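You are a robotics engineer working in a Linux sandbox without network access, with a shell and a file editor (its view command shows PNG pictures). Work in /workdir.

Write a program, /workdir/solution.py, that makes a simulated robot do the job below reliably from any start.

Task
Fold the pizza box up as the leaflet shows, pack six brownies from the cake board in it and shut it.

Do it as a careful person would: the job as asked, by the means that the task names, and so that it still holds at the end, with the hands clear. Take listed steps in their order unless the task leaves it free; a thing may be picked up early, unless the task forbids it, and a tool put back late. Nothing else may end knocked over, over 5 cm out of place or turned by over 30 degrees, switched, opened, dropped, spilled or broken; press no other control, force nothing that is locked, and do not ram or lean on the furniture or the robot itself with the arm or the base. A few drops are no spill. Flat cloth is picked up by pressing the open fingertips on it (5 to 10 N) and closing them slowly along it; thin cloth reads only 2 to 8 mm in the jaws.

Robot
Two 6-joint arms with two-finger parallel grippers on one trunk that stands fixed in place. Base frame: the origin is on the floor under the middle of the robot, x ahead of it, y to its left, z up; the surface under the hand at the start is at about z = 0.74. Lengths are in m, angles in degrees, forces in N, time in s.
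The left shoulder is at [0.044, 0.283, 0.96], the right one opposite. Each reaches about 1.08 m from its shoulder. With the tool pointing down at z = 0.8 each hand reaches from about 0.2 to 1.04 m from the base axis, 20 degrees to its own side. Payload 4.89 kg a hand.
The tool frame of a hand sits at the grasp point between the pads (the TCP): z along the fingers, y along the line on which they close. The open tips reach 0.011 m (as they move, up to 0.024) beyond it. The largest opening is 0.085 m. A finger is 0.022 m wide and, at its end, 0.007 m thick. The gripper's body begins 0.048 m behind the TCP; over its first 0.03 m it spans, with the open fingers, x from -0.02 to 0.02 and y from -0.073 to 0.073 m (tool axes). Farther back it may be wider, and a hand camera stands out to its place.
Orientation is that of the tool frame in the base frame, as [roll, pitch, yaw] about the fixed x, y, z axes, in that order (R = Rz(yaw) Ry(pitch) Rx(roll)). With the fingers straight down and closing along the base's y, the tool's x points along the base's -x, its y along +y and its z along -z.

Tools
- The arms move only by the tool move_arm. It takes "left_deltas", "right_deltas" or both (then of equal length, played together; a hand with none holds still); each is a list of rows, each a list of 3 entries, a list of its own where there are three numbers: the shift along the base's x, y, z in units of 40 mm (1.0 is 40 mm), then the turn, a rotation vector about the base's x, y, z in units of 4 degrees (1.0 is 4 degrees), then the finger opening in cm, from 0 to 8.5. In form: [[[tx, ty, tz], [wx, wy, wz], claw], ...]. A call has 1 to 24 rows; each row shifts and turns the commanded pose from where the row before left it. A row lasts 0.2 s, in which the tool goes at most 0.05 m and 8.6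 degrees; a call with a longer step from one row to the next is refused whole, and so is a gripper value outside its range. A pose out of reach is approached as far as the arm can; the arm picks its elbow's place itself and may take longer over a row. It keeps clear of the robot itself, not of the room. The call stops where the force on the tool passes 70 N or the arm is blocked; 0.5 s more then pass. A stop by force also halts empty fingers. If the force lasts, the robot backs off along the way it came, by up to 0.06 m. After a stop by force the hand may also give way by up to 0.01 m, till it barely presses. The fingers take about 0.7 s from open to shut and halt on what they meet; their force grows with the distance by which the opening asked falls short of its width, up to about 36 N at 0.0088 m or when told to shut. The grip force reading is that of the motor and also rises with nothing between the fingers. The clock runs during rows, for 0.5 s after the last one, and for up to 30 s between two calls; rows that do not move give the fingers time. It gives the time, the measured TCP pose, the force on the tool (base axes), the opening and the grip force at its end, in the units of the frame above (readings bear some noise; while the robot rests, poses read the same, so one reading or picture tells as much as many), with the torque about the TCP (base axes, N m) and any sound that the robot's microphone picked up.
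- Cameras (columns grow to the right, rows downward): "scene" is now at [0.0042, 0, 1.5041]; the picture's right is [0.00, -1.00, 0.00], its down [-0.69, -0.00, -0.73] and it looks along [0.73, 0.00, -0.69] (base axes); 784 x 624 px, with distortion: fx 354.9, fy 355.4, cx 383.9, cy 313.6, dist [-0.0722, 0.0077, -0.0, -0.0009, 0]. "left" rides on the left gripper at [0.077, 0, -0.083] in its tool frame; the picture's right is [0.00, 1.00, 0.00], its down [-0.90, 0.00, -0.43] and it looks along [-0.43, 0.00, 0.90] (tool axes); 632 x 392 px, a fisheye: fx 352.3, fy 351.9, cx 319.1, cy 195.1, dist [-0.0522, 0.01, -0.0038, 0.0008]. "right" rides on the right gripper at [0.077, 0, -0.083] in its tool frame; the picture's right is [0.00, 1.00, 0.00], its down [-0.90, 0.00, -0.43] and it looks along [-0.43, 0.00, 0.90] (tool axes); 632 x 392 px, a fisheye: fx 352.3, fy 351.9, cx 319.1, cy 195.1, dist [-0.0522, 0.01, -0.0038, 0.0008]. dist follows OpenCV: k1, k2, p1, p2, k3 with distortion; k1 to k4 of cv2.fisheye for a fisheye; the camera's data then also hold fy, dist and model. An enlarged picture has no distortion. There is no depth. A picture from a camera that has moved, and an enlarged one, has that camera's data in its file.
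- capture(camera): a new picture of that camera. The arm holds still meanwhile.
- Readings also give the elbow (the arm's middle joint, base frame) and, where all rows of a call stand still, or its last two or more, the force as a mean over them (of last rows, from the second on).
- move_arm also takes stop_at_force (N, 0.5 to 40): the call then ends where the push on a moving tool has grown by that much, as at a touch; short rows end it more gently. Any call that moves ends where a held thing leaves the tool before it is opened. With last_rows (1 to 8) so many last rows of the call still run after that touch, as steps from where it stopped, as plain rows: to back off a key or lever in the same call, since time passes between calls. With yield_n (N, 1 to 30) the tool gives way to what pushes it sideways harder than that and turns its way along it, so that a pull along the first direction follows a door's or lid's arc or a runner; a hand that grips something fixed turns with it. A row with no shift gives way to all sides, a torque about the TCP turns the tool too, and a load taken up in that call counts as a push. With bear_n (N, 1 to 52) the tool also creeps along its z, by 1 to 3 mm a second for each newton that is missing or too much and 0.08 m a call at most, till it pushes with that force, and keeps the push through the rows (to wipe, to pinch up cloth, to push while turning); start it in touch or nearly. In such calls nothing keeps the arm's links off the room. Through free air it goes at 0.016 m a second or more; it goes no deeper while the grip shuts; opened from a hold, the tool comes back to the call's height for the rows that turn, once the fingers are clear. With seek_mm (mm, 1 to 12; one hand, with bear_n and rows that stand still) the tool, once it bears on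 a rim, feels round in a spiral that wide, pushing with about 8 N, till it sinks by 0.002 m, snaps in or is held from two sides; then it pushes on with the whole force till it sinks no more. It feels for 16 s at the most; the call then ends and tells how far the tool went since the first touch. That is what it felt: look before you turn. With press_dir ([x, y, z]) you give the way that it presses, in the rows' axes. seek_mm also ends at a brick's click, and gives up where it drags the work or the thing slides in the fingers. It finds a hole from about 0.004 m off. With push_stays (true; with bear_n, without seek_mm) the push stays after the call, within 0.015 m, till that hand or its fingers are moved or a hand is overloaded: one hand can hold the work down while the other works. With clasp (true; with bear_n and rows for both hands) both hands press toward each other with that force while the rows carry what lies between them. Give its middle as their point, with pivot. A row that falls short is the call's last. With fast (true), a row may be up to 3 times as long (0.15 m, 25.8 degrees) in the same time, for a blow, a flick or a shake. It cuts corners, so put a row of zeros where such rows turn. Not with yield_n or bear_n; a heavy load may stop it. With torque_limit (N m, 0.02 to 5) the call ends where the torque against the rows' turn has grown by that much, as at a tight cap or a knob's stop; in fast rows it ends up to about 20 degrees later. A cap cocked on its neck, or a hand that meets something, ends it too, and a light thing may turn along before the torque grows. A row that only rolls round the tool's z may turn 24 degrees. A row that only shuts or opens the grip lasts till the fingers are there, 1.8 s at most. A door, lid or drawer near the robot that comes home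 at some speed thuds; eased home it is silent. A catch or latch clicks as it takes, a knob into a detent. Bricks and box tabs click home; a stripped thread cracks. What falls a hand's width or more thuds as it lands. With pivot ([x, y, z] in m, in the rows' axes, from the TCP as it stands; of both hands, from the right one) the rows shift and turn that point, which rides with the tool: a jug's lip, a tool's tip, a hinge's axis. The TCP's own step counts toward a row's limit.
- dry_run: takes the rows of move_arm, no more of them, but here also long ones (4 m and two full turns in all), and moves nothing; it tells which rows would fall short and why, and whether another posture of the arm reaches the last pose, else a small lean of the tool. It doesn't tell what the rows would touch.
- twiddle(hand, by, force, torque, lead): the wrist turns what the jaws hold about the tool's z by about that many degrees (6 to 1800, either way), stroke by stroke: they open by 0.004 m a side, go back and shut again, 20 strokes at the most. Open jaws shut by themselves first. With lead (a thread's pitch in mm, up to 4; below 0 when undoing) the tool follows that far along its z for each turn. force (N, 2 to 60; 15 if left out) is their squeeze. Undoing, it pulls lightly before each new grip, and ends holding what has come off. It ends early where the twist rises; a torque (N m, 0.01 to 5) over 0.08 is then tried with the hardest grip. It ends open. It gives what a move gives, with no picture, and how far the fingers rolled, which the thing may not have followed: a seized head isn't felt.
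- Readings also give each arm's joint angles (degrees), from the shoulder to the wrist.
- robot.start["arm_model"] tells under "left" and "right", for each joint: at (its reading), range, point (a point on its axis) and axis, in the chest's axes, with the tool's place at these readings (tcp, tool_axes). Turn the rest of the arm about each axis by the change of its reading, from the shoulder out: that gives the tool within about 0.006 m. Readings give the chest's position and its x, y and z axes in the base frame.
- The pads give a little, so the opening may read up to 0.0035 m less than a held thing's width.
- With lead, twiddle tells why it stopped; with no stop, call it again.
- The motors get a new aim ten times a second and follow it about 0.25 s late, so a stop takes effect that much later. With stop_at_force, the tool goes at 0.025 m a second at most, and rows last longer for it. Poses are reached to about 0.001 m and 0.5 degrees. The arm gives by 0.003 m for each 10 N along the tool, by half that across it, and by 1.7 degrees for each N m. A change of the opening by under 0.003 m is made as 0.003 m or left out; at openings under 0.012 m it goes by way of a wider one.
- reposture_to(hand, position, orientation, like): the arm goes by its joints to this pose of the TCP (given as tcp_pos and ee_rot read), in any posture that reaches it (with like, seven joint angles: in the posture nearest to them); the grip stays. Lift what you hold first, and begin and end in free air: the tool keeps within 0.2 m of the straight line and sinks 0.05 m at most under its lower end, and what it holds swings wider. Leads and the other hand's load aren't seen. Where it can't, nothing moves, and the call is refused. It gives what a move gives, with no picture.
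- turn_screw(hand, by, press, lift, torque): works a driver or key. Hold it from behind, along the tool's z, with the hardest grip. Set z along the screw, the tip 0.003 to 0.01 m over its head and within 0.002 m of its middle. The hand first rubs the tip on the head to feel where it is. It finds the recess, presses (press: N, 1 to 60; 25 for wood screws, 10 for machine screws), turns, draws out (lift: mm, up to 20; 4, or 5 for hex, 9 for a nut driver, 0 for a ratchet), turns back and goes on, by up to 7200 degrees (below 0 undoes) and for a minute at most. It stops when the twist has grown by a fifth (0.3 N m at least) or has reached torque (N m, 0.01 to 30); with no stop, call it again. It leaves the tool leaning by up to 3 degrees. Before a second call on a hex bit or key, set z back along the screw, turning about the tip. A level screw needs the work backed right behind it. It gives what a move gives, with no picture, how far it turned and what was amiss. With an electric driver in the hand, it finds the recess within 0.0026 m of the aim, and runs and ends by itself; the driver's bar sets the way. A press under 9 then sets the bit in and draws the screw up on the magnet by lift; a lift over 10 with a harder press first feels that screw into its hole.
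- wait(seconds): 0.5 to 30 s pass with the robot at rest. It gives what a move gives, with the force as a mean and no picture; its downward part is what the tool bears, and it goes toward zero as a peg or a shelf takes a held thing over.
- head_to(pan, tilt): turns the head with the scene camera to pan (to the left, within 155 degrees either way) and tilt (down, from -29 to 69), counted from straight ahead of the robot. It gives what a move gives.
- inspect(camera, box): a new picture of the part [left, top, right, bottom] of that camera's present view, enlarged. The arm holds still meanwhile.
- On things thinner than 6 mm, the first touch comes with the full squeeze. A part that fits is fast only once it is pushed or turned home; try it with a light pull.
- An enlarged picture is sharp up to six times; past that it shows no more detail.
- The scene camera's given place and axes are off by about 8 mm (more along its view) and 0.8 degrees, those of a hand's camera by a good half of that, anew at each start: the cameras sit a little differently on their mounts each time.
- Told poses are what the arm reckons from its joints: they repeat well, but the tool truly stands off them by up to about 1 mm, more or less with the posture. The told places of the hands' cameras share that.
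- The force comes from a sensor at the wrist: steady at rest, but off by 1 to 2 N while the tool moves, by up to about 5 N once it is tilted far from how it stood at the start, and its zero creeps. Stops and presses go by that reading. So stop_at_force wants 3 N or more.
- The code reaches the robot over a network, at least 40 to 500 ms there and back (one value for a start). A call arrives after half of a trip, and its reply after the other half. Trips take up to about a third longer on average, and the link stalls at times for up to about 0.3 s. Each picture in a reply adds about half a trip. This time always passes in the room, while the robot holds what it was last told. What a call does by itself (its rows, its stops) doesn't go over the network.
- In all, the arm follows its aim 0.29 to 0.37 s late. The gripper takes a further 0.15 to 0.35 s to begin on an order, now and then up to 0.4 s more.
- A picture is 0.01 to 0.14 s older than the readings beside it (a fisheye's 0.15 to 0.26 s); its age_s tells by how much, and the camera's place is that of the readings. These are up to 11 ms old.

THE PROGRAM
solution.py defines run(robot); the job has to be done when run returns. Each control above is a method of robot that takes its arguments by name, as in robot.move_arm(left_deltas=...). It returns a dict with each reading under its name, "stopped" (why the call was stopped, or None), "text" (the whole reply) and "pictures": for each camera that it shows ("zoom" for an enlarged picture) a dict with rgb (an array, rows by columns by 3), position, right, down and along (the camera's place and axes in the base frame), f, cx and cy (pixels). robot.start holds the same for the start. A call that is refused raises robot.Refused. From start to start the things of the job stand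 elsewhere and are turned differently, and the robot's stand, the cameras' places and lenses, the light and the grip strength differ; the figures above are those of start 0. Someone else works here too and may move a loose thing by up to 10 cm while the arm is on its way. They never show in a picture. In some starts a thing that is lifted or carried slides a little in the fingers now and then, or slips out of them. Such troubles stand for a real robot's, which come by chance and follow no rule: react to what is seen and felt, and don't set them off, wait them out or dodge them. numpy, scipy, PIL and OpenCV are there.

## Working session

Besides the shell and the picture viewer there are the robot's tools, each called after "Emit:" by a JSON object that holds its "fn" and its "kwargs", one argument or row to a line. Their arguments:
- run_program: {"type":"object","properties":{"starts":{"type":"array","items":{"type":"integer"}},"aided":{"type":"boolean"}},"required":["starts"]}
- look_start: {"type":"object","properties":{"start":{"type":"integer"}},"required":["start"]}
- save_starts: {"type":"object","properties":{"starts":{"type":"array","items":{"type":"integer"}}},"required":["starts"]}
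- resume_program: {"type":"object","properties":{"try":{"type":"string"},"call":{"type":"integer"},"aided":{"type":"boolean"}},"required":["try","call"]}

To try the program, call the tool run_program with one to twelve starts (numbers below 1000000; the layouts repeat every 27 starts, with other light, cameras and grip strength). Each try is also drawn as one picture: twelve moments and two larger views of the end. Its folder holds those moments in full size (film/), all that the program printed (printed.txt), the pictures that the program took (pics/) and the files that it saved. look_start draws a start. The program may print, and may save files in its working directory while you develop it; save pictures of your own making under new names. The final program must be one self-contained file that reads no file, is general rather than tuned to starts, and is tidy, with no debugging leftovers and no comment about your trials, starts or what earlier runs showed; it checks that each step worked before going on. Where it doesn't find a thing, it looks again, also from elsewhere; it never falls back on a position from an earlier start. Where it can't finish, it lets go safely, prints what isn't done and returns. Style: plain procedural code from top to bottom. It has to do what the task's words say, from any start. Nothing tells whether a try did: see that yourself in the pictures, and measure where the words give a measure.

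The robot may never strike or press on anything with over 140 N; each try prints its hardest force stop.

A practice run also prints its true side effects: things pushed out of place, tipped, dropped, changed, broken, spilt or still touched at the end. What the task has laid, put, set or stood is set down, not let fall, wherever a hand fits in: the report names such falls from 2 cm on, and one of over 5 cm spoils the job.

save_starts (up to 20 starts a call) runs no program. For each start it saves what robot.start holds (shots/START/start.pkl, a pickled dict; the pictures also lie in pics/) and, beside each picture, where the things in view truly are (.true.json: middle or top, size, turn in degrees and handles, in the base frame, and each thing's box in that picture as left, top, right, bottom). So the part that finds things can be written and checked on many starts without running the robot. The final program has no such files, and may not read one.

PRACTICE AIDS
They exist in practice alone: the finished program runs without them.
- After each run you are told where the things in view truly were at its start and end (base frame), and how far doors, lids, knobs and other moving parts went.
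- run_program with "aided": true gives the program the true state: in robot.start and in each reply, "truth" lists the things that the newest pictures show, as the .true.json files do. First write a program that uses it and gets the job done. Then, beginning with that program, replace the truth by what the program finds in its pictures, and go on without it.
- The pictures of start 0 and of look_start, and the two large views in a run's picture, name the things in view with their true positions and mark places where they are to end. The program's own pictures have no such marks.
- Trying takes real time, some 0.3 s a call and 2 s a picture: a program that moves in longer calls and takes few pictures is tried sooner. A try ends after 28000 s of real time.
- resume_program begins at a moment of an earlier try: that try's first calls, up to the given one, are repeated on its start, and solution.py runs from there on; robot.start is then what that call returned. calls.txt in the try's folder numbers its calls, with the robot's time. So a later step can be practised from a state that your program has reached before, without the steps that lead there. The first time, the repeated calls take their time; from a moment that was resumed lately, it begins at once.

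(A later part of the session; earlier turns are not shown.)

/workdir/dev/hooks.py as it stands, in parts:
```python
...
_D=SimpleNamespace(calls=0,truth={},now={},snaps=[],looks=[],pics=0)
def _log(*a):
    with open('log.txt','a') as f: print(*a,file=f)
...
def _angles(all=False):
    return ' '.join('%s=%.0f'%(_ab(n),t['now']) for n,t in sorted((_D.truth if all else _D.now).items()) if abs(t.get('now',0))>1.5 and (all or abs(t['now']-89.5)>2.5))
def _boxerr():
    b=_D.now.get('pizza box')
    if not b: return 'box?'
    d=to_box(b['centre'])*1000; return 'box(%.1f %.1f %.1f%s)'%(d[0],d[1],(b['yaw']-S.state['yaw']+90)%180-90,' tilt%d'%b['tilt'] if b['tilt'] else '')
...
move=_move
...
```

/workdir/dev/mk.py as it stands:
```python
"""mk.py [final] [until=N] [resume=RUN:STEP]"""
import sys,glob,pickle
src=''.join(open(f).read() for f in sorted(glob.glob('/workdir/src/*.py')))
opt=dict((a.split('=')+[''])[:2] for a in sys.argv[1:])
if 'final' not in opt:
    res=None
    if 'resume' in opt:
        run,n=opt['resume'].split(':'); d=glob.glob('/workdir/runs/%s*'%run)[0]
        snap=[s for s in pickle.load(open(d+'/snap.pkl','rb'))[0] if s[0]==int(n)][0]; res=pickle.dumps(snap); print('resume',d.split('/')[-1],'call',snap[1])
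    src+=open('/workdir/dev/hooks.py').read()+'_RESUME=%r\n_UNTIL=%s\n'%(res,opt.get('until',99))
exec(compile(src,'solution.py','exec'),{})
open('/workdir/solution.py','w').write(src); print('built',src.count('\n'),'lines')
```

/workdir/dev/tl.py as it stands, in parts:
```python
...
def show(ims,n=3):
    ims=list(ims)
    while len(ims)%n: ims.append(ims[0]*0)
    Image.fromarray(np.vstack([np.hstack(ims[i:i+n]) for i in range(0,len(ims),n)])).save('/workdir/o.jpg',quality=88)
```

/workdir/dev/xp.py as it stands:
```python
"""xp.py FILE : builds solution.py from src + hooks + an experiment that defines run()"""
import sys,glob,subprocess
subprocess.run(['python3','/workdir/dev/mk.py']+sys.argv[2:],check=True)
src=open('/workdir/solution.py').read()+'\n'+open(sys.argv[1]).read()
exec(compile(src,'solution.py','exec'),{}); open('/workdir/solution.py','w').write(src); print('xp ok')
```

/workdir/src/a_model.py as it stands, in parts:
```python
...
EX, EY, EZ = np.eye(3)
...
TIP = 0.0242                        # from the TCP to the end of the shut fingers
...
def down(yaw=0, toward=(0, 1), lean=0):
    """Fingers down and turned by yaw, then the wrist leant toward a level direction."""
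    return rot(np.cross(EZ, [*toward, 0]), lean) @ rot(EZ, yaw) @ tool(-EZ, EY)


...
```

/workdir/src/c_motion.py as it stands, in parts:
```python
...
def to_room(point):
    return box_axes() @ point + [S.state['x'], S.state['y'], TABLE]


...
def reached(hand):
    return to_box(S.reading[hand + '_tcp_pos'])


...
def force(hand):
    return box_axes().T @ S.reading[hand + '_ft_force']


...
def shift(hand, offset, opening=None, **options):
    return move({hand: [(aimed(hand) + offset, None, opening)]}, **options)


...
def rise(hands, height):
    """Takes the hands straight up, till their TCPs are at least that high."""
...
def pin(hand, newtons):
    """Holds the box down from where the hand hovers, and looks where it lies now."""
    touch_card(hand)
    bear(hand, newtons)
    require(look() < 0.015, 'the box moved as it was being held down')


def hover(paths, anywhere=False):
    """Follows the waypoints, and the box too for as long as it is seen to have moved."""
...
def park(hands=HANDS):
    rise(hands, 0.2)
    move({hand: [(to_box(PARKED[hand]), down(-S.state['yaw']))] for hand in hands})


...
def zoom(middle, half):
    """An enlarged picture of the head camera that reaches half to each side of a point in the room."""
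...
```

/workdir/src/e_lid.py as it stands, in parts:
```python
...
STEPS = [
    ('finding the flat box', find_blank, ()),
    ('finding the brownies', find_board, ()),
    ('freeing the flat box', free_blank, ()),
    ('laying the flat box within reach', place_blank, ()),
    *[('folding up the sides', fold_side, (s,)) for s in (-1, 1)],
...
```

View /workdir/o.jpg

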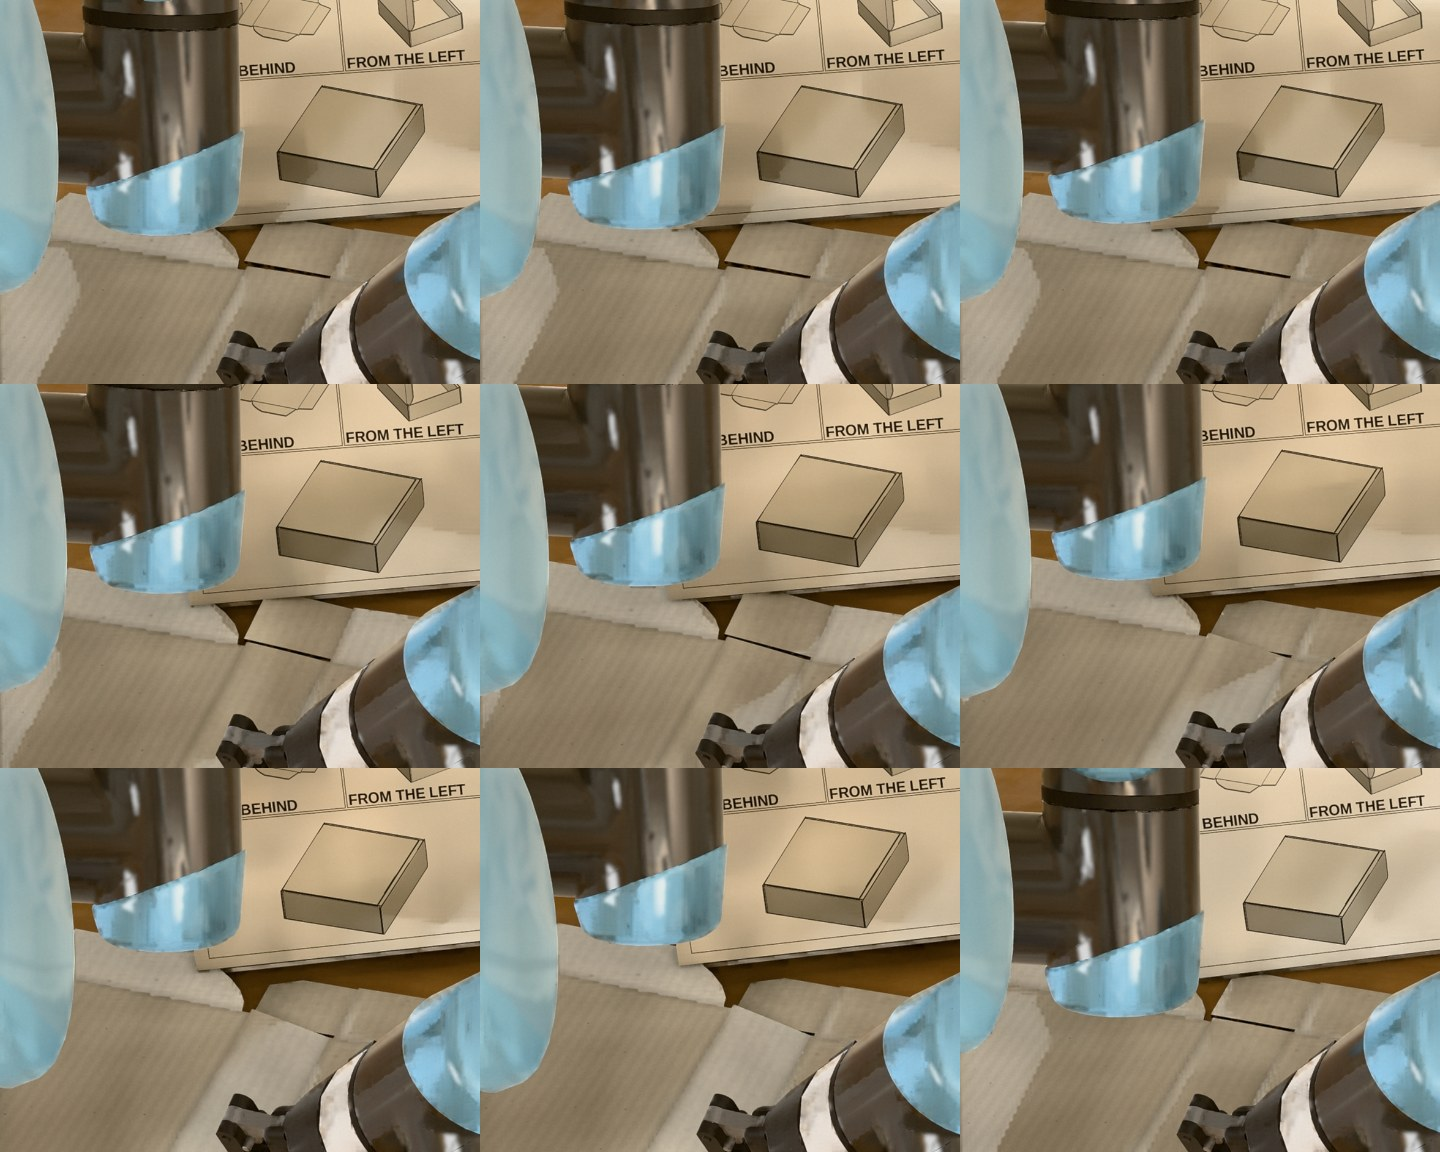

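```bash
cd /workdir && cat > dev/x15.py <<'E'
def _pic(tag):
    zoom(to_room((0.13,0.17,0.02)),0.12); _log('  X',tag,_D.calls,reached('left')*1000,force('left'),force('right'),_angles(),_boxerr())
def _exp(attempt,*a):
    if attempt: return
    A=np.array([0.124,0.185,0]); n=np.array([0.947,0.32,0]); u=np.array([-0.32,0.947,0])
    turn, holder = down(18, (-1, 0.3), 35), down(59, (-0.6, -1), 48)
    def at(h,side,d): return A+n*(0.577*h+d)+h*EZ-u*side-turn@(0,0,TIP)
    held=np.array([-0.05,0.165,0])
    hover({'left':[(at(0.2,0.03,-0.07),turn,0)],'right':[(held+0.14*EZ,holder,0),(held+0.09*EZ,holder,0)]},anywhere=True)
    pin('right',40)
    move({'left':[(at(0.2,0.03,-0.025),)]})
    _pic('start')
    shift('left',0.04*n,step=0.002,stop_at_force=3)
    for i in range(14):
        shift('left',0.004*n+0.002*EZ,step=0.003); _pic(i)
        w=_D.now.get('right lid wing',{}).get('now',0)
        if w>60 or np.linalg.norm(force('left'))>35: break
    shift('left',-0.06*n-0.02*EZ,step=0.003); _pic('back')
    rise(['right'],0.12); park(); _pic('end')
STEPS[2]=('x',_exp,())
E
python3 dev/xp.py dev/x15.py resume=053_start15:2 until=3
```

```text
resume 053_start15 call 18
built 1588 lines
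xp ok
```

Emit:
{"fn": "resume_program", "kwargs": {
  "try": "053_start15",
  "call": 18,
  "aided": true
}}

```text
start 15: the program ran to its end; ended at 77 s after 49 calls; force stops 0; side effects: none; picture: runs/067_start15/film.png
truly, at the start (base frame, m): pizza box middle [0.767, 0.212, 0.741], turned -4.0 degrees; brownie middle [0.663, -0.136, 0.76], turned -89.0 degrees; pizza box inside top [0.767, 0.213, 0.743], turned -4.0 degrees; brownie middle [0.74, -0.054, 0.76], turned -88.0 degrees; brownie middle [0.743, -0.132, 0.76], turned -88.0 degrees; brownie middle [0.823, -0.129, 0.76], turned -88.0 degrees; brownie middle [0.66, -0.058, 0.76], turned -84.0 degrees; brownie middle [0.82, -0.051, 0.76], turned -84.0 degrees; pizza box left side middle [0.645, 0.221, 0.741], turned to 0.4 degrees (shut 90.0, open 0.0); pizza box left back ear middle [0.653, 0.332, 0.742], turned to 0.3 degrees (shut 90.0, open 0.0); pizza box left front ear middle [0.637, 0.109, 0.741], turned to 0.0 degrees (shut 90.0, open 0.0); pizza box left lid wing middle [0.671, 0.443, 0.743], turned to -0.0 degrees (shut 90.0, open 0.0); pizza box back wall middle [0.775, 0.324, 0.741], turned to -0.0 degrees (shut 90.0, open 0.0); folded teal t-shirt middle [0.735, -0.3, 0.771], turned -89.0 degrees; pizza box front wall middle [0.759, 0.1, 0.741], turned to -0.0 degrees (shut 90.0, open 0.0); pizza box wall top middle [0.756, 0.071, 0.741], turned to 0.0 degrees (shut 90.0, open 0.0)
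truly, at the end (base frame, m): pizza box middle [0.779, 0.228, 0.742], turned -9.0 degrees; brownie middle [0.663, -0.136, 0.76], turned -89.0 degrees; pizza box inside top [0.779, 0.23, 0.743], turned -9.0 degrees; brownie middle [0.74, -0.054, 0.76], turned -88.0 degrees; brownie middle [0.743, -0.132, 0.76], turned -88.0 degrees; brownie middle [0.823, -0.129, 0.76], turned -88.0 degrees; brownie middle [0.66, -0.058, 0.76], turned -84.0 degrees; brownie middle [0.82, -0.051, 0.76], turned -84.0 degrees; pizza box left lid wing middle [0.703, 0.466, 0.743], turned to 1.2 degrees (shut 90.0, open 0.0); pizza box left back ear middle [0.676, 0.358, 0.742], turned to 1.0 degrees (shut 90.0, open 0.0); folded teal t-shirt middle [0.735, -0.3, 0.771], turned -89.0 degrees; folded teal t-shirt middle [0.745, -0.296, 0.75], turned -91.0 degrees; pizza box lid flap middle [0.83, 0.547, 0.744], turned to -0.2 degrees (shut 90.0, open 0.0); pizza box lid middle [0.814, 0.445, 0.743], turned to 0.8 degrees (shut 90.0, open 0.0); pizza box left side middle [0.658, 0.248, 0.742], turned to 1.3 degrees (shut 90.0, open 0.0); pizza box back wall middle [0.797, 0.339, 0.742], turned to 0.0 degrees (shut 90.0, open 0.0)
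truly, parts that move: pizza box left side turns from 90 (shut) to 0 (open) degrees: 0.4 at the start, 0.4 to 2 on the way, 1.3 at the end; pizza box left back ear turns from 90 (shut) to 0 (open) degrees: 0.3 at the start, 0.3 to 1 on the way, 1 at the end; pizza box left front ear turns from 90 (shut) to 0 (open) degrees: 0 at the start, 0 to 0 on the way, 0 at the end; pizza box left lid wing turns from 90 (shut) to 0 (open) degrees: -0 at the start, -0 to 4 on the way, 1.2 at the end; pizza box back wall turns from 90 (shut) to 0 (open) degrees: -0 at the start, -2.6 to 0.1 on the way, 0 at the end; pizza box front wall turns from 90 (shut) to 0 (open) degrees: -0 at the start, -0 to -0 on the way, -0 at the end; pizza box wall top turns from 90 (shut) to 0 (open) degrees: 0 at the start, 0 to 0 on the way, 0 at the end; pizza box lid flap turns from 90 (shut) to 0 (open) degrees: -0.4 at the start, -0.4 to 0.1 on the way, -0.2 at the end
The box is folded, packed with six brownies and shut.
```

```bash
cd /workdir && W=150 ./g 067 '^  X|FAIL|STOP|hover' && python3 - <<'E'
exec(open('/workdir/dev/tl.py').read())
Z=sorted(glob.glob('/workdir/runs/067_start15/pics/*_zoom.png'))
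Z=[Z[i] for i in np.linspace(max(0,len(Z)-16),len(Z)-1,6).astype(int)]
show([cv2.resize(np.array(Image.open(p).convert('RGB')),(480,384)) for p in Z])
E
```

```text
== runs/067_start15
 m 23 hover:542 l[164.9 175.8 220.7] F[0.2 0.1 1.1] w0.0 r[-49.9 165.8 90.1] F[-0.7 -1.6 0.5] w0.0 rlw=3 box(0.1 0.1 0.2)
 LOOK 24 hover:544/look ok box(0.1 0.1 0.1) q236 | true rlw=3
 m 25 hover:549 l[165.1 175.7 220.5] F[0.4 -0.1 0.5] w0.0 r[-49.7 165.7 89.7] F[-0.4 -1.8 0.9] w0.0 rlw=3 box(0.1 0.1 0.1)
 m 27 pin:535/touch_card r[-49.8 165.4 27.] F[-1. -1.4 1.2] w0.0 STOP 10 (right hand): the force on the tool changed by as mu rlw=3 box(0.1 0.1 0.1)
 X start 31 [207.5 190. 220.8] [0.1 -0.4 1.2] [-1.2 -1.2 40.1] rlw=4 box(0.2 1.6 -0.2)
 m 32 shift:505 l[218.9 193.6 220.8] F[0.2 -0.3 1.6] w0.0 (r z25.2 F[-13.7 -19. 49.9]) STOP 8 (left hand): the force on the tool changed by as much rl
 X 0 34 [221.4 194.5 223.4] [-4.4 -2.5 2.] [-2.3 -3.4 42.3] rlw=4 box(-0.9 2.5 -1.2)
 X 1 36 [223.6 195.5 225.6] [-8.4 -3.7 1.5] [7.8 9.3 36.2] rlw=4 box(0.1 3.6 -1.2)
 X 2 38 [227.1 196.7 227.2] [-9.9 -4.7 2.1] [4.9 3.6 40.] rlw=4 box(1.0 4.7 -2.2)
 X 3 40 [231. 197.6 229.7] [-9.1 -4.3 2.1] [9.7 9.5 36.5] rlw=3 box(1.9 5.8 -2.2 tilt1)
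 X 4 42 [234.8 198.8 231.6] [-9.5 -4. 2.8] [7.4 5. 37.6] llw=2 rlw=2 box(1.8 6.8 -2.2 tilt1)
 X 5 44 [237.4 200.8 233.4] [-11.8 -3.7 3.1] [0.8 -4.3 43.3] llw=2 ls=2 rbe=-2 box(2.7 7.8 -2.2 tilt2)
 X 6 46 [241.6 202.2 236.] [-9.8 -3.9 2.1] [6.2 4. 38.7] llw=2 ls=2 rbe=-3 box(3.6 8.9 -3.2 tilt2)
 X 7 48 [245.1 202.7 237.5] [-11.9 -4. 3.8] [2.9 -2.4 44.6] llw=3 ls=2 rbe=-4 box(4.5 10.0 -3.2 tilt3)
 X 8 50 [249.1 204. 239.6] [-9.3 -4. 2.4] [2. -1.9 40.8] bw=-2 llw=3 ls=2 l=2 rbe=-5 box(6.4 11.2 -3.2 tilt3)
 X 9 52 [253.3 206.2 241.9] [-10.8 -3. 3.3] [-0.5 -7.2 45.9] bw=-2 llw=3 ls=2 l=3 rbe=-6 rlw=-2 box(7.4 12.2 -3.2 tilt4)
 X 10 54 [256.5 207.5 244.] [-7.8 -3.2 2.] [6. 3.8 39.1] bw=-2 llw=3 l=3 rbe=-8 rlw=-2 box(9.3 13.4 -3.2 tilt4)
 X 11 56 [260.3 209.1 246.5] [-9.4 -2.7 2.9] [3.6 -1.3 41.3] bw=-2 llw=3 l=3 rbe=-8 rlw=-2 box(11.3 13.6 -3.2 tilt4)
 X 12 58 [264.1 211. 248.] [-8.8 -1.6 3.6] [5.3 1.6 38.5] bw=-3 llw=4 l=4 rbe=-9 rlw=-3 box(13.2 14.7 -3.2 tilt5)
 X 13 60 [268.2 211.8 250.6] [-7.7 -1.8 2.7] [2.4 -3.9 39.3] bw=-2 llw=4 l=5 rbe=-9 rlw=-4 box(16.2 15.0 -3.2 tilt5)
 X back 62 [214.8 192.7 228.6] [0.3 -0.6 1.5] [7.6 4.6 39.9] box(16.1 16.0 -4.2)
 X end 67 [-243.8 317.6 309.3] [0.4 -0.3 -0.6] [0. 0. -0.1] box(11.1 15.6 -4.2)
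```

View /workdir/o.jpg

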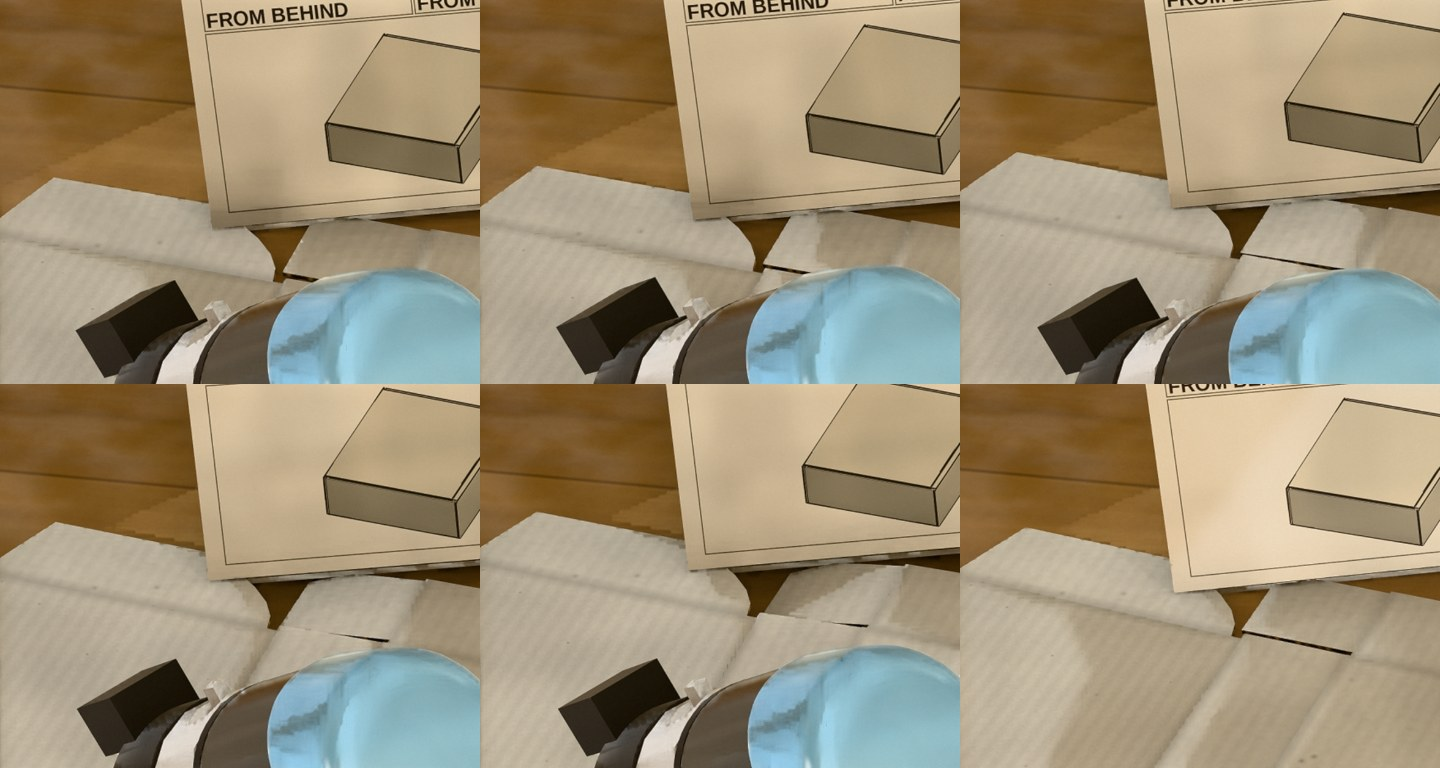

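```bash
cd /workdir && cat > dev/x15.py <<'E'
def _pic(tag):
    zoom(to_room((0.13,0.17,0.02)),0.12); _log('  X',tag,_D.calls,reached('left')*1000,force('left'),reached('right')*1000,force('right'),_angles(),_boxerr())
def _exp(attempt,*a):
    if attempt: return
    A=np.array([0.124,0.185,0]); n=np.array([0.947,0.32,0]); u=np.array([-0.32,0.947,0])
    turn, holder = down(18, (-1, 0.5), 40), down(59, (-0.6, -1), 45)
    def at(h,side,d): return A+n*(0.577*h+d)+h*EZ-u*side-turn@(0,0,TIP)
    held=np.array([-0.045,0.105,0])
    hover({'left':[(at(0.016,0.014,-0.05)+0.08*EZ,turn,0)],'right':[(held+0.14*EZ,holder,0),(held+0.09*EZ,holder,0)]},anywhere=True)
    pin('right',52)
    move({'left':[(at(0.016,0.014,-0.035),)]})
    _pic('start')
    shift('left',0.04*n,step=0.002,stop_at_force=4)
    for i in range(12):
        try: shift('left',0.007*n,step=0.007)
        except Failed: pass
        _pic(i)
        if np.linalg.norm(force('left'))>62 or (i>1 and np.linalg.norm(force('left'))<5): break
    shift('left',-0.06*n+0.02*EZ,step=0.01); _pic('back')
    rise(['right'],0.12); park(); _pic('end')
STEPS[2]=('x',_exp,())
E
python3 dev/xp.py dev/x15.py resume=053_start15:2 until=3
```

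```text
resume 053_start15 call 18
built 1588 lines
xp ok
```

```bash
cd /workdir && ls && wc -l src/*.py && cat dev/x15.py && cat dev/xp.py && cat g
```

```text
all0.png
all1.png
all2.png
dev
g
keep
l
leaf.png
o.jpg
o.png
pics
runs
s
shots
solution.py
src
start0
  168 src/a_model.py
  256 src/b_vision.py
  298 src/c_motion.py
  281 src/d_tray.py
  478 src/e_lid.py
 1481 total
def _pic(tag):
    zoom(to_room((0.13,0.17,0.02)),0.12); _log('  X',tag,_D.calls,reached('left')*1000,force('left'),reached('right')*1000,force('right'),_angles(),_boxerr())
def _exp(attempt,*a):
    if attempt: return
    A=np.array([0.124,0.185,0]); n=np.array([0.947,0.32,0]); u=np.array([-0.32,0.947,0])
    turn, holder = down(18, (-1, 0.5), 40), down(59, (-0.6, -1), 45)
    def at(h,side,d): return A+n*(0.577*h+d)+h*EZ-u*side-turn@(0,0,TIP)
    held=np.array([-0.045,0.105,0])
    hover({'left':[(at(0.016,0.014,-0.05)+0.08*EZ,turn,0)],'right':[(held+0.14*EZ,holder,0),(held+0.09*EZ,holder,0)]},anywhere=True)
    pin('right',52)
    move({'left':[(at(0.016,0.014,-0.035),)]})
    _pic('start')
    shift('left',0.04*n,step=0.002,stop_at_force=4)
    for i in range(12):
        try: shift('left',0.007*n,step=0.007)
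        except Failed: pass
        _pic(i)
        if np.linalg.norm(force('left'))>62 or (i>1 and np.linalg.norm(force('left'))<5): break
    shift('left',-0.06*n+0.02*EZ,step=0.01); _pic('back')
    rise(['right'],0.12); park(); _pic('end')
STEPS[2]=('x',_exp,())
"""xp.py FILE : builds solution.py from src + hooks + an experiment that defines run()"""
import sys,glob,subprocess
subprocess.run(['python3','/workdir/dev/mk.py']+sys.argv[2:],check=True)
src=open('/workdir/solution.py').read()+'\n'+open(sys.argv[1]).read()
exec(compile(src,'solution.py','exec'),{}); open('/workdir/solution.py','w').write(src); print('xp ok')
#!/bin/bash
# g RUN [pattern]: step summary (or matching lines) of the logs of a run
cd /workdir; for d in runs/$1*; do echo "== $d"; grep -E "${2:-^STEP|^FAIL|^END|NOMATCH|Error}" $d/log.txt | sed -E 's/ +/ /g; s/\[ /[/g; s/ \]/]/g' | cut -c1-${W:-210}; done
```

```bash
cd /workdir && cat src/a_model.py src/b_vision.py
```

```text
"""Fold the pizza box, pack six brownies into it and shut it.

Box frame: the origin is on the table under the middle of the box's floor, X runs
across the box away from the robot, Y from the front wall to the lid, Z up.
Lengths are in m, angles in degrees, finger openings in cm.
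"""
from contextlib import suppress
from itertools import product
from types import SimpleNamespace

import cv2
import numpy as np
from scipy.optimize import least_squares
from scipy.spatial.transform import Rotation

EX, EY, EZ = np.eye(3)
TABLE = 0.74
CARD = 0.002
HALF_X, HALF_Y = 0.0964, 0.0856     # half size of the box's floor
WALL = 0.0526                       # height of the walls
WALL_TOP = 0.0057                   # strip between the front wall and the inner wall
INNER_X = 0.0922                    # half width of the inner wall
EAR_Y = 0.0827                      # creases of the ears
LID, WING_X = 0.1623, 0.092         # length and half width of the lid
BROWNIE, BROWNIE_HEIGHT, BOARD = 0.044, 0.02, 0.01
TIP = 0.0242                        # from the TCP to the end of the shut fingers
FINGER = 0.011                      # half width of a finger
GRIP_TIP = 0.0202                   # from the TCP to the fingertips when they hold a brownie
# Place of each brownie on the floor, and the Y at which it is lowered before it goes there.
SLOTS = [(x, y, lowered) for y, lowered in ((0.054, 0.045), (0.006, -0.006), (-0.043, -0.047)) for x in (0.033, -0.033)]
HANDS = ('left', 'right')
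RIGHT_BASE = (0.06, -0.42)
PARKED = {'left': (0.55, 0.55, 1.05), 'right': (0.55, -0.5, 1.05)}

S = SimpleNamespace()


class Failed(Exception):
    """A step did not work."""


class Slipped(Failed):
    """The gripper reports that what it held has left it."""


# ---------------------------------------------------------------- geometry

def unit(v):
    v = np.asarray(v, float)
    return v / np.linalg.norm(v)


def sin(deg):
    return np.sin(np.radians(deg))


def cos(deg):
    return np.cos(np.radians(deg))


def rot(axis, deg):
    x, y, z = unit(axis)
    k = np.array([[0, -z, y], [z, 0, -x], [-y, x, 0]])
    return np.eye(3) + sin(deg) * k + (1 - cos(deg)) * k @ k


def across(deg):
    """The direction that lies deg above +Y."""
    return np.array([0, cos(deg), sin(deg)])


def tilted(point, deg):
    """Where a point of the box goes when the box is tipped on its lower front edge."""
    edge = np.array([0, -HALF_Y - CARD / 2, 0])
    return edge + rot(EX, deg) @ (point - edge)


def tool(z, y):
    """Tool axes with the fingers along z and the jaws closing as near to y as they can."""
    z = unit(z)
    y = unit(y - z * (y @ z))
    return np.column_stack([np.cross(y, z), y, z])


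def down(yaw=0, toward=(0, 1), lean=0):
    """Fingers down and turned by yaw, then the wrist leant toward a level direction."""
    return rot(np.cross(EZ, [*toward, 0]), lean) @ rot(EZ, yaw) @ tool(-EZ, EY)


def mirrored(half):
    return half + [(-x, y) for x, y in half[::-1]]


def make_panels():
    """name: (parent, point on the crease, direction away from it, outline on the flat blank)"""
    top = HALF_Y + WALL
    inner = top + WALL_TOP
    end = top + LID
    rim = HALF_X + WALL
    panels = {
        'floor': (None, None, None, mirrored([(HALF_X, -HALF_Y), (HALF_X, HALF_Y)])),
        'front': ('floor', (0, -HALF_Y), (0, -1), mirrored([(HALF_X, -top), (HALF_X, -HALF_Y)])),
        'top': ('front', (0, -top), (0, -1), mirrored([(0.0933, -inner), (0.0933, -top)])),
        'inner': ('top', (0, -inner), (0, -1), mirrored([(INNER_X, -0.195), (INNER_X, -inner)])),
        'back': ('floor', (0, HALF_Y), (0, 1), mirrored([(HALF_X, HALF_Y), (HALF_X, top)])),
        'lid': ('back', (0, top), (0, 1), mirrored([(WING_X, top), (WING_X, end)])),
        'flap': ('lid', (0, end), (0, 1), mirrored([(0.0874, end), (0.0774, 0.346)])),
    }
    wing = [(0, 5.5), (9.5, 8.5), (18.5, 13.7), (26.7, 23), (33, 31.5), (45.5, 54.3), (45.5, 139), (0, 159)]
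    ear = [(0.0985, EAR_Y), (0.1474, EAR_Y), (0.1474, 0.127), (0.133, 0.142), (0.0985, 0.142)]
    for s in (-1, 1):
        side = [(HALF_X, -EAR_Y), (rim, -EAR_Y), (rim, EAR_Y), (HALF_X, EAR_Y)]
        panels['side', s] = ('floor', (s * HALF_X, 0), (s, 0), [(s * x, y) for x, y in side])
        panels['wing', s] = ('lid', (s * WING_X, 0), (s, 0),
                             [(s * (WING_X + t / 1000), top + y / 1000) for t, y in wing])
        for e in (-1, 1):
            panels['ear', s, e] = (('side', s), (0, e * EAR_Y), (0, e), [(s * x, e * y) for x, y in ear])
    return panels


def rim_points(outline, gap=0.004):
    """Points along a flat outline and the outward direction at each."""
    corners = np.array([(x, y, 0) for x, y in outline], float)
    points, outward = [], []
    for a, b in zip(corners, np.roll(corners, -1, 0)):
        n = max(1, int(np.linalg.norm(b - a) / gap))
        out = unit(np.cross(b - a, EZ))
        out *= np.sign(out @ (a - corners.mean(0)))
        points += [a + (b - a) * (i + 0.5) / n for i in range(n)]
        outward += [out] * n
    return np.array(points), np.array(outward)


PANELS = make_panels()
RIMS = {name: rim_points(panel[3]) for name, panel in PANELS.items()}
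HINGES = [name for name in PANELS if name != 'floor']


def panel_frames(box):
    """For each panel the turn and shift that take it from the flat blank into the room."""
    turn = rot(EZ, box['yaw'])
    floor = turn @ tilted(CARD / 2 * EZ, box['tilt']) + [box['x'], box['y'], TABLE]
    frames = {'floor': (turn @ rot(EX, box['tilt']), floor)}
    for name in HINGES:
        parent, point, away, _ = PANELS[name]
        turn, shift = frames[parent]
        fold = rot((away[1], -away[0], 0), box[name])
        point = np.array([*point, 0])
        frames[name] = (turn @ fold, shift + turn @ (point - fold @ point))
    return frames


def block(middle, yaw):
    """Points on the bevelled corners of a brownie."""
    corners = np.array(list(product((-0.5, 0.5), repeat=3)))
    size = np.array([BROWNIE, BROWNIE, BROWNIE_HEIGHT])
    return np.vstack([corners * (size - 0.005 * (1 - axis)) for axis in np.eye(3)]) @ rot(EZ, yaw).T + middle


def in_box(place, box):
    """Is this place in the room over the box's floor?"""
    return (np.abs((place - [box['x'], box['y'], 0]) @ rot(EZ, box['yaw']))[:2] < (HALF_X, HALF_Y)).all()


def outline(box):
    """The corners of all panels, in the room."""
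    return np.array([turn @ (x, y, 0) + shift
                     for name, (turn, shift) in panel_frames(box).items() for x, y in PANELS[name][3]])


# ---------------------------------------------------------------- vision

def camera_frame(pic, state):
    """Place and axes of a picture's camera, corrected for how it sits on its mount."""
    error = np.array([state[pic['camera'], i] for i in range(6)])
    axes = np.array([pic['right'], pic['down'], pic['along']], float)
    turn = Rotation.from_rotvec(error[3:], degrees=True).as_matrix()
    return pic['position'] + error[:3] @ axes, turn @ axes


def project(pic, state, points):
    place, axes = camera_frame(pic, state)
    x, y, z = np.moveaxis((np.asarray(points) - place) @ axes.T, -1, 0)
    if pic.get('model') == 'fisheye':
        r = np.hypot(x, y) + 1e-9
        t = np.arctan2(r, z)
        scale = t * np.polyval([*pic['dist'][::-1], 1], t * t) / r
        a, b = x * scale, y * scale
    else:
        a, b = x / np.maximum(z, 1e-3), y / np.maximum(z, 1e-3)
        if 'dist' in pic:
            k1, k2, p1, p2, k3 = pic['dist']
            r2 = a * a + b * b
            scale = np.polyval([k3, k2, k1, 1], r2)
            a, b = (a * scale + 2 * p1 * a * b + p2 * (r2 + 2 * a * a),
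                    b * scale + 2 * p2 * a * b + p1 * (r2 + 2 * b * b))
    return np.stack([pic['f'] * a + pic['cx'], pic.get('fy', pic['f']) * b + pic['cy']], -1)


def sample(image, uv):
    uv = uv.astype(np.float32)
    return cv2.remap(image, uv[..., 0], uv[..., 1], cv2.INTER_LINEAR)


def opened(mask, size):
    return cv2.morphologyEx(mask, cv2.MORPH_OPEN, np.ones((size, size), np.uint8))


def rim_of(mask, width):
    return cv2.dilate(mask, np.ones((2 * width + 1,) * 2, np.uint8)) - mask


def prepared(pic, camera):
    """Adds to a picture which pixels look like card, like wood and like the bare table."""
    pic = dict(pic, camera=camera, position=np.array(pic['position']))
    red, _, blue = cv2.split(cv2.GaussianBlur(pic['rgb'].astype(np.float32), (0, 0), 0.8))
    level = np.median(red) + 1
    pic['whiteness'] = (blue - 0.55 * red) / level
    pic['card'] = ((blue > 0.62 * red) & (blue < 1.25 * red) & (red > 0.4 * level)).astype(np.float32)
    pic['wood'] = ((blue < 0.56 * red) & (red > 0.35 * level)).astype(np.float32)
    pic['bare'] = opened(pic['wood'] * (red > 0.55 * level), 3 + 2 * int(pic['f'] / 600))
    return pic


def level_view(pic, state, middle, half, cell):
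    """A square grid on the level plane through middle, with its rows along x.

    Returns each cell's place and pixel, and a function that tells in which cells points appear.
    """
    eye, _ = camera_frame(pic, state)
    steps = np.arange(-half, half, cell)
    grid = np.stack([*np.meshgrid(steps, steps, indexing='ij'), np.zeros((len(steps),) * 2)], -1) + middle

    def to_cells(points):
        seen = eye + (points - eye) * (middle[2] - eye[2]) / (points[:, 2:] - eye[2])
        return ((seen - grid[0, 0]) / cell)[:, 1::-1]

    return grid, project(pic, state, grid), to_cells


def silhouette(frames, to_pixels, shape):
    mask = np.zeros(shape, np.uint8)
    for name, (turn, shift) in frames.items():
        corners = np.array([(x, y, 0) for x, y in PANELS[name][3]])
        steps = np.linspace(0, 1, 4, endpoint=False)[:, None]
        dense = corners[:, None] + steps * (np.roll(corners, -1, 0) - corners)[:, None]
        uv = to_pixels(dense.reshape(-1, 3) @ turn.T + shift)
        cv2.fillPoly(mask, [np.round(uv * 8).astype(np.int32)], 1, shift=3)
    return mask


def find_edges(pic, state, reach):
    """Looks across the box's expected silhouette for the edge between card and wood.

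    Returns per panel the points of its outline whose edge was found, the direction of the
    search and the edge's place along it; and the share of the outline that lies on wood.
    """
    frames = panel_frames(state)
    place, _ = camera_frame(pic, state)
    height, width = pic['card'].shape
    mask = silhouette(frames, lambda p: project(pic, state, p), (height, width))
    mask = mask.astype(np.float32)
    found, on_wood = {}, []
    for name, (turn, shift) in frames.items():
        points, outward = RIMS[name]
        facing = np.sign(turn[:, 2] @ (place - shift - turn @ points.mean(0)))
        points = points + facing * CARD / 2 * EZ
        room = points @ turn.T + shift
        uv = project(pic, state, room)
        along = project(pic, state, room + 0.001 * np.cross(outward, EZ) @ turn.T) - uv
        out = project(pic, state, room + 0.001 * outward @ turn.T) - uv
        normal = along[:, ::-1] * [1, -1] / (np.linalg.norm(along, axis=1)[:, None] + 1e-9)
        normal *= np.sign((normal * out).sum(1))[:, None]
        per_mm = 0.001 * pic['f'] / np.linalg.norm(room.mean(0) - place)
        near = max(3.0, 2.5 * per_mm)
        probe = sample(mask, uv[:, None] + normal[:, None] * np.array([-1, 1, 2])[:, None] * near)
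        keep = (probe[:, 0] > 0.5) & (probe[:, 1:].max(1) < 0.5)
        keep &= ((uv > 6) & (uv < [width - 6, height - 6])).all(1)
        if not keep.any():
            continue
        points, uv, normal = points[keep], uv[keep], normal[keep]
        on_wood += list(sample(pic['bare'], (uv - normal * near)[:, None])[:, 0])
        span = max(2.0, reach * 1000 * per_mm) + near
        offsets = np.arange(-span, span, 0.5)
        line = uv[:, None] + normal[:, None] * offsets[:, None]
        white, card, wood = (sample(pic[key], line) for key in ('whiteness', 'card', 'wood'))
        k = int(near * 2)
        drop = (white[:, k - 3:-k - 3] - white[:, k + 3:-k + 3]) * (card[:, :-2 * k] * wood[:, 2 * k:] > 0.5)
        best = np.clip(drop.argmax(1), 1, drop.shape[1] - 2)
        before, peak, after = (drop[np.arange(len(best)), best + i] for i in (-1, 0, 1))
        good = (peak > 0.1) & (before > 0) & (after > 0) & (peak >= np.maximum(before, after))
        edge = offsets[k + best] + 0.25 * (after - before) / (2 * peak - before - after + 1e-9)
        found[name] = (points[good], normal[good], ((normal * uv).sum(1) + edge)[good], per_mm)
    return found, np.mean(on_wood) if on_wood else 1.0


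def fit(pics, state, spread, reaches=(0.012, 0.005, 0.002)):
    """Adjusts the entries of state named in spread (with their prior spreads) to the pictures.

    Returns the new state and how many points of the outline match, or 0 if it doesn't fit.
    """
    keys, widths = list(spread), np.array(list(spread.values()))
    prior = np.array([state[key] for key in keys])

    def at(steps):
        return {**state, **dict(zip(keys, prior + steps * widths))}

    def misses(steps, edges):
        trial = at(steps)
        frames = panel_frames(trial)
        result = [np.zeros(0)]
        for pic, (found, _) in zip(pics, edges):
            if not any(len(entry[0]) for entry in found.values()):
                continue
            room = np.vstack([found[n][0] @ frames[n][0].T + frames[n][1] for n in found])
            normal, place = (np.concatenate([entry[i] for entry in found.values()]) for i in (1, 2))
            per_mm = np.mean([entry[3] for entry in found.values()])
            result.append(((project(pic, trial, room) * normal).sum(1) - place) / per_mm)
        return np.concatenate(result)

    steps = np.zeros(len(keys))
    for reach in reaches:
        edges = [find_edges(pic, at(steps), reach) for pic in pics]
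        soft = max(0.4, 200 * reach)
        steps = least_squares(lambda x: np.r_[soft * np.arcsinh(misses(x, edges) / soft), 2 * x], steps).x
    close = np.abs(misses(steps, edges)) < 1.2
    matches = close.sum() > 25 * len(pics) and close.mean() > 0.5 and max(e[1] for e in edges) < 0.12
    return at(steps), close.sum() * matches


def cover(pic, state):
    """How much card the box's silhouette covers, less a penalty for bare table."""
    inside = silhouette(panel_frames(state), lambda p: project(pic, state, p), pic['card'].shape) > 0
    return pic['card'][inside].sum() - 2 * pic['bare'][inside].sum()


def search(pic, states, yaws, reach):
    """Of these ways to be folded and turned, the one that explains the picture best, at its best place within reach."""
    origin = np.array([states[0]['x'], states[0]['y'], TABLE])
    margin, cell = 100, 0.004
    grid, uv, to_cells = level_view(pic, states[0], origin, reach + margin * cell, cell)
    card, bare = (sample(pic[key], uv) for key in ('card', 'bare'))
    corner = to_cells(origin[None]) - margin
    best = (-np.inf, None)
    for state, yaw in product(states, yaws):
        mask = silhouette(panel_frames({**state, 'yaw': yaw}), lambda p: to_cells(p) - corner, (2 * margin + 1,) * 2)
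        inside, around = (np.float32(part / part.sum()) for part in (mask, rim_of(mask, 4)))
        scores = cv2.matchTemplate(card - 2 * bare, inside, cv2.TM_CCORR)
        _, score, _, (j, i) = cv2.minMaxLoc(scores + cv2.matchTemplate(bare, around, cv2.TM_CCORR))
        if score > best[0]:
            x, y, _ = grid[margin + i, margin + j]
            best = (score, {**state, 'x': x, 'y': y, 'yaw': yaw})
    return best[1]


def tints(pic):
    """Per pixel: is it like cake, is it like cake or shadow, and how green is it beside the table's wood?"""
    rgb = cv2.GaussianBlur(pic['rgb'].astype(np.float32), (0, 0), 1.0) + 1
    red, green, _ = cv2.split(rgb / np.median(rgb[pic['bare'] > 0], 0))
    cake = (green < 0.62) & (green < 0.92 * red)
    dark = cake | (green < 0.53) & (green < 1.12 * red)
    return cake.astype(np.float32), dark.astype(np.float32), green / red


def shape_of(points, size):
    """A mask of the hull of points given in pixels."""
    mask = np.zeros(size, np.uint8)
    cv2.fillPoly(mask, [cv2.convexHull(np.round(points * 8).astype(np.int32))], 1, shift=3)
    return mask


def fit_brownie(evidence, grid, to_cells, cell):
    """The cell near this one, and the turn, at which a brownie's silhouette has most cake inside and least around."""
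    reach, margin = 25, 55
    size = 2 * (reach + margin) + 1
    window = np.pad(evidence, reach + margin)[cell[0]:cell[0] + size, cell[1]:cell[1] + size]
    best = (-np.inf,)
    for yaw in range(-45, 45, 2):
        mask = shape_of(to_cells(block(grid[cell], yaw)) - cell[::-1] + margin, (2 * margin + 1,) * 2)
        scores = cv2.matchTemplate(window, (mask - 0.8 * rim_of(mask, 4)).astype(np.float32), cv2.TM_CCORR)
        _, score, _, (j, i) = cv2.minMaxLoc(scores / mask.sum())
        best = max(best, (score, yaw, i, j))
    _, yaw, i, j = best
    return tuple(np.clip(np.add(cell, (i, j)) - reach, 0, len(grid) - 1)), yaw


def share(image, where):
    return image[where].sum() / max(1, where.sum())


def find_brownies(pic, state, board, middle, half):
    """Middle of the underside and turn of each brownie that is within half of middle.

    board holds the corners of the cake board, if they are known.
    """
    eye, _ = camera_frame(pic, state)
    up = BROWNIE_HEIGHT / 2 * EZ
    grid, uv, to_cells = level_view(pic, state, np.array([*middle[:2], TABLE + BOARD]) + up, half, 0.001)
    cake, dark, greenness, bare, card = (sample(image, uv) for image in (*tints(pic), pic['bare'], pic['card']))
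    evidence = cake + dark - 1
    untried = np.uint8(cv2.blur(bare + card, (120, 120)) > 0.2)
    on_box = silhouette(panel_frames(state), to_cells, cake.shape)
    brownies = []
    while True:
        _, density, _, (j, i) = cv2.minMaxLoc(cv2.blur(np.maximum(evidence, 0), (40, 40)) * untried)
        if density < 0.5:
            return brownies
        cv2.circle(untried, (j, i), 20, 0, -1)
        cell, yaw = fit_brownie(evidence, grid, to_cells, (i, j))
        place = grid[cell]
        mask = shape_of(to_cells(block(place, yaw)), cake.shape)
        inside, around = mask > 0, rim_of(mask, 9) > rim_of(mask, 4) + on_box
        near = around & ((grid - place)[..., :2] @ (eye - place)[:2] > 0)
        whole = share(dark, inside) > 0.75 and share(evidence > 0, inside) > 0.5
        on_wood = share(bare, around) > 0.4 and share(bare + dark, near) > 0.7 and share(bare, near) > 0.2
        if whole and in_box(place, state):
            level = TABLE + CARD
        elif whole and on_wood:
            on_board = board is not None and cv2.pointPolygonTest(board, tuple(place[:2]), False) > 0
            level = TABLE + BOARD * (on_board or share(greenness > 1.025, near & (bare > 0)) > 0.5)
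        else:
            continue
        brownies.append((eye + (place - eye) * (level + up[2] - eye[2]) / (place[2] - eye[2]) - up, yaw))
        evidence[inside] = 0
```

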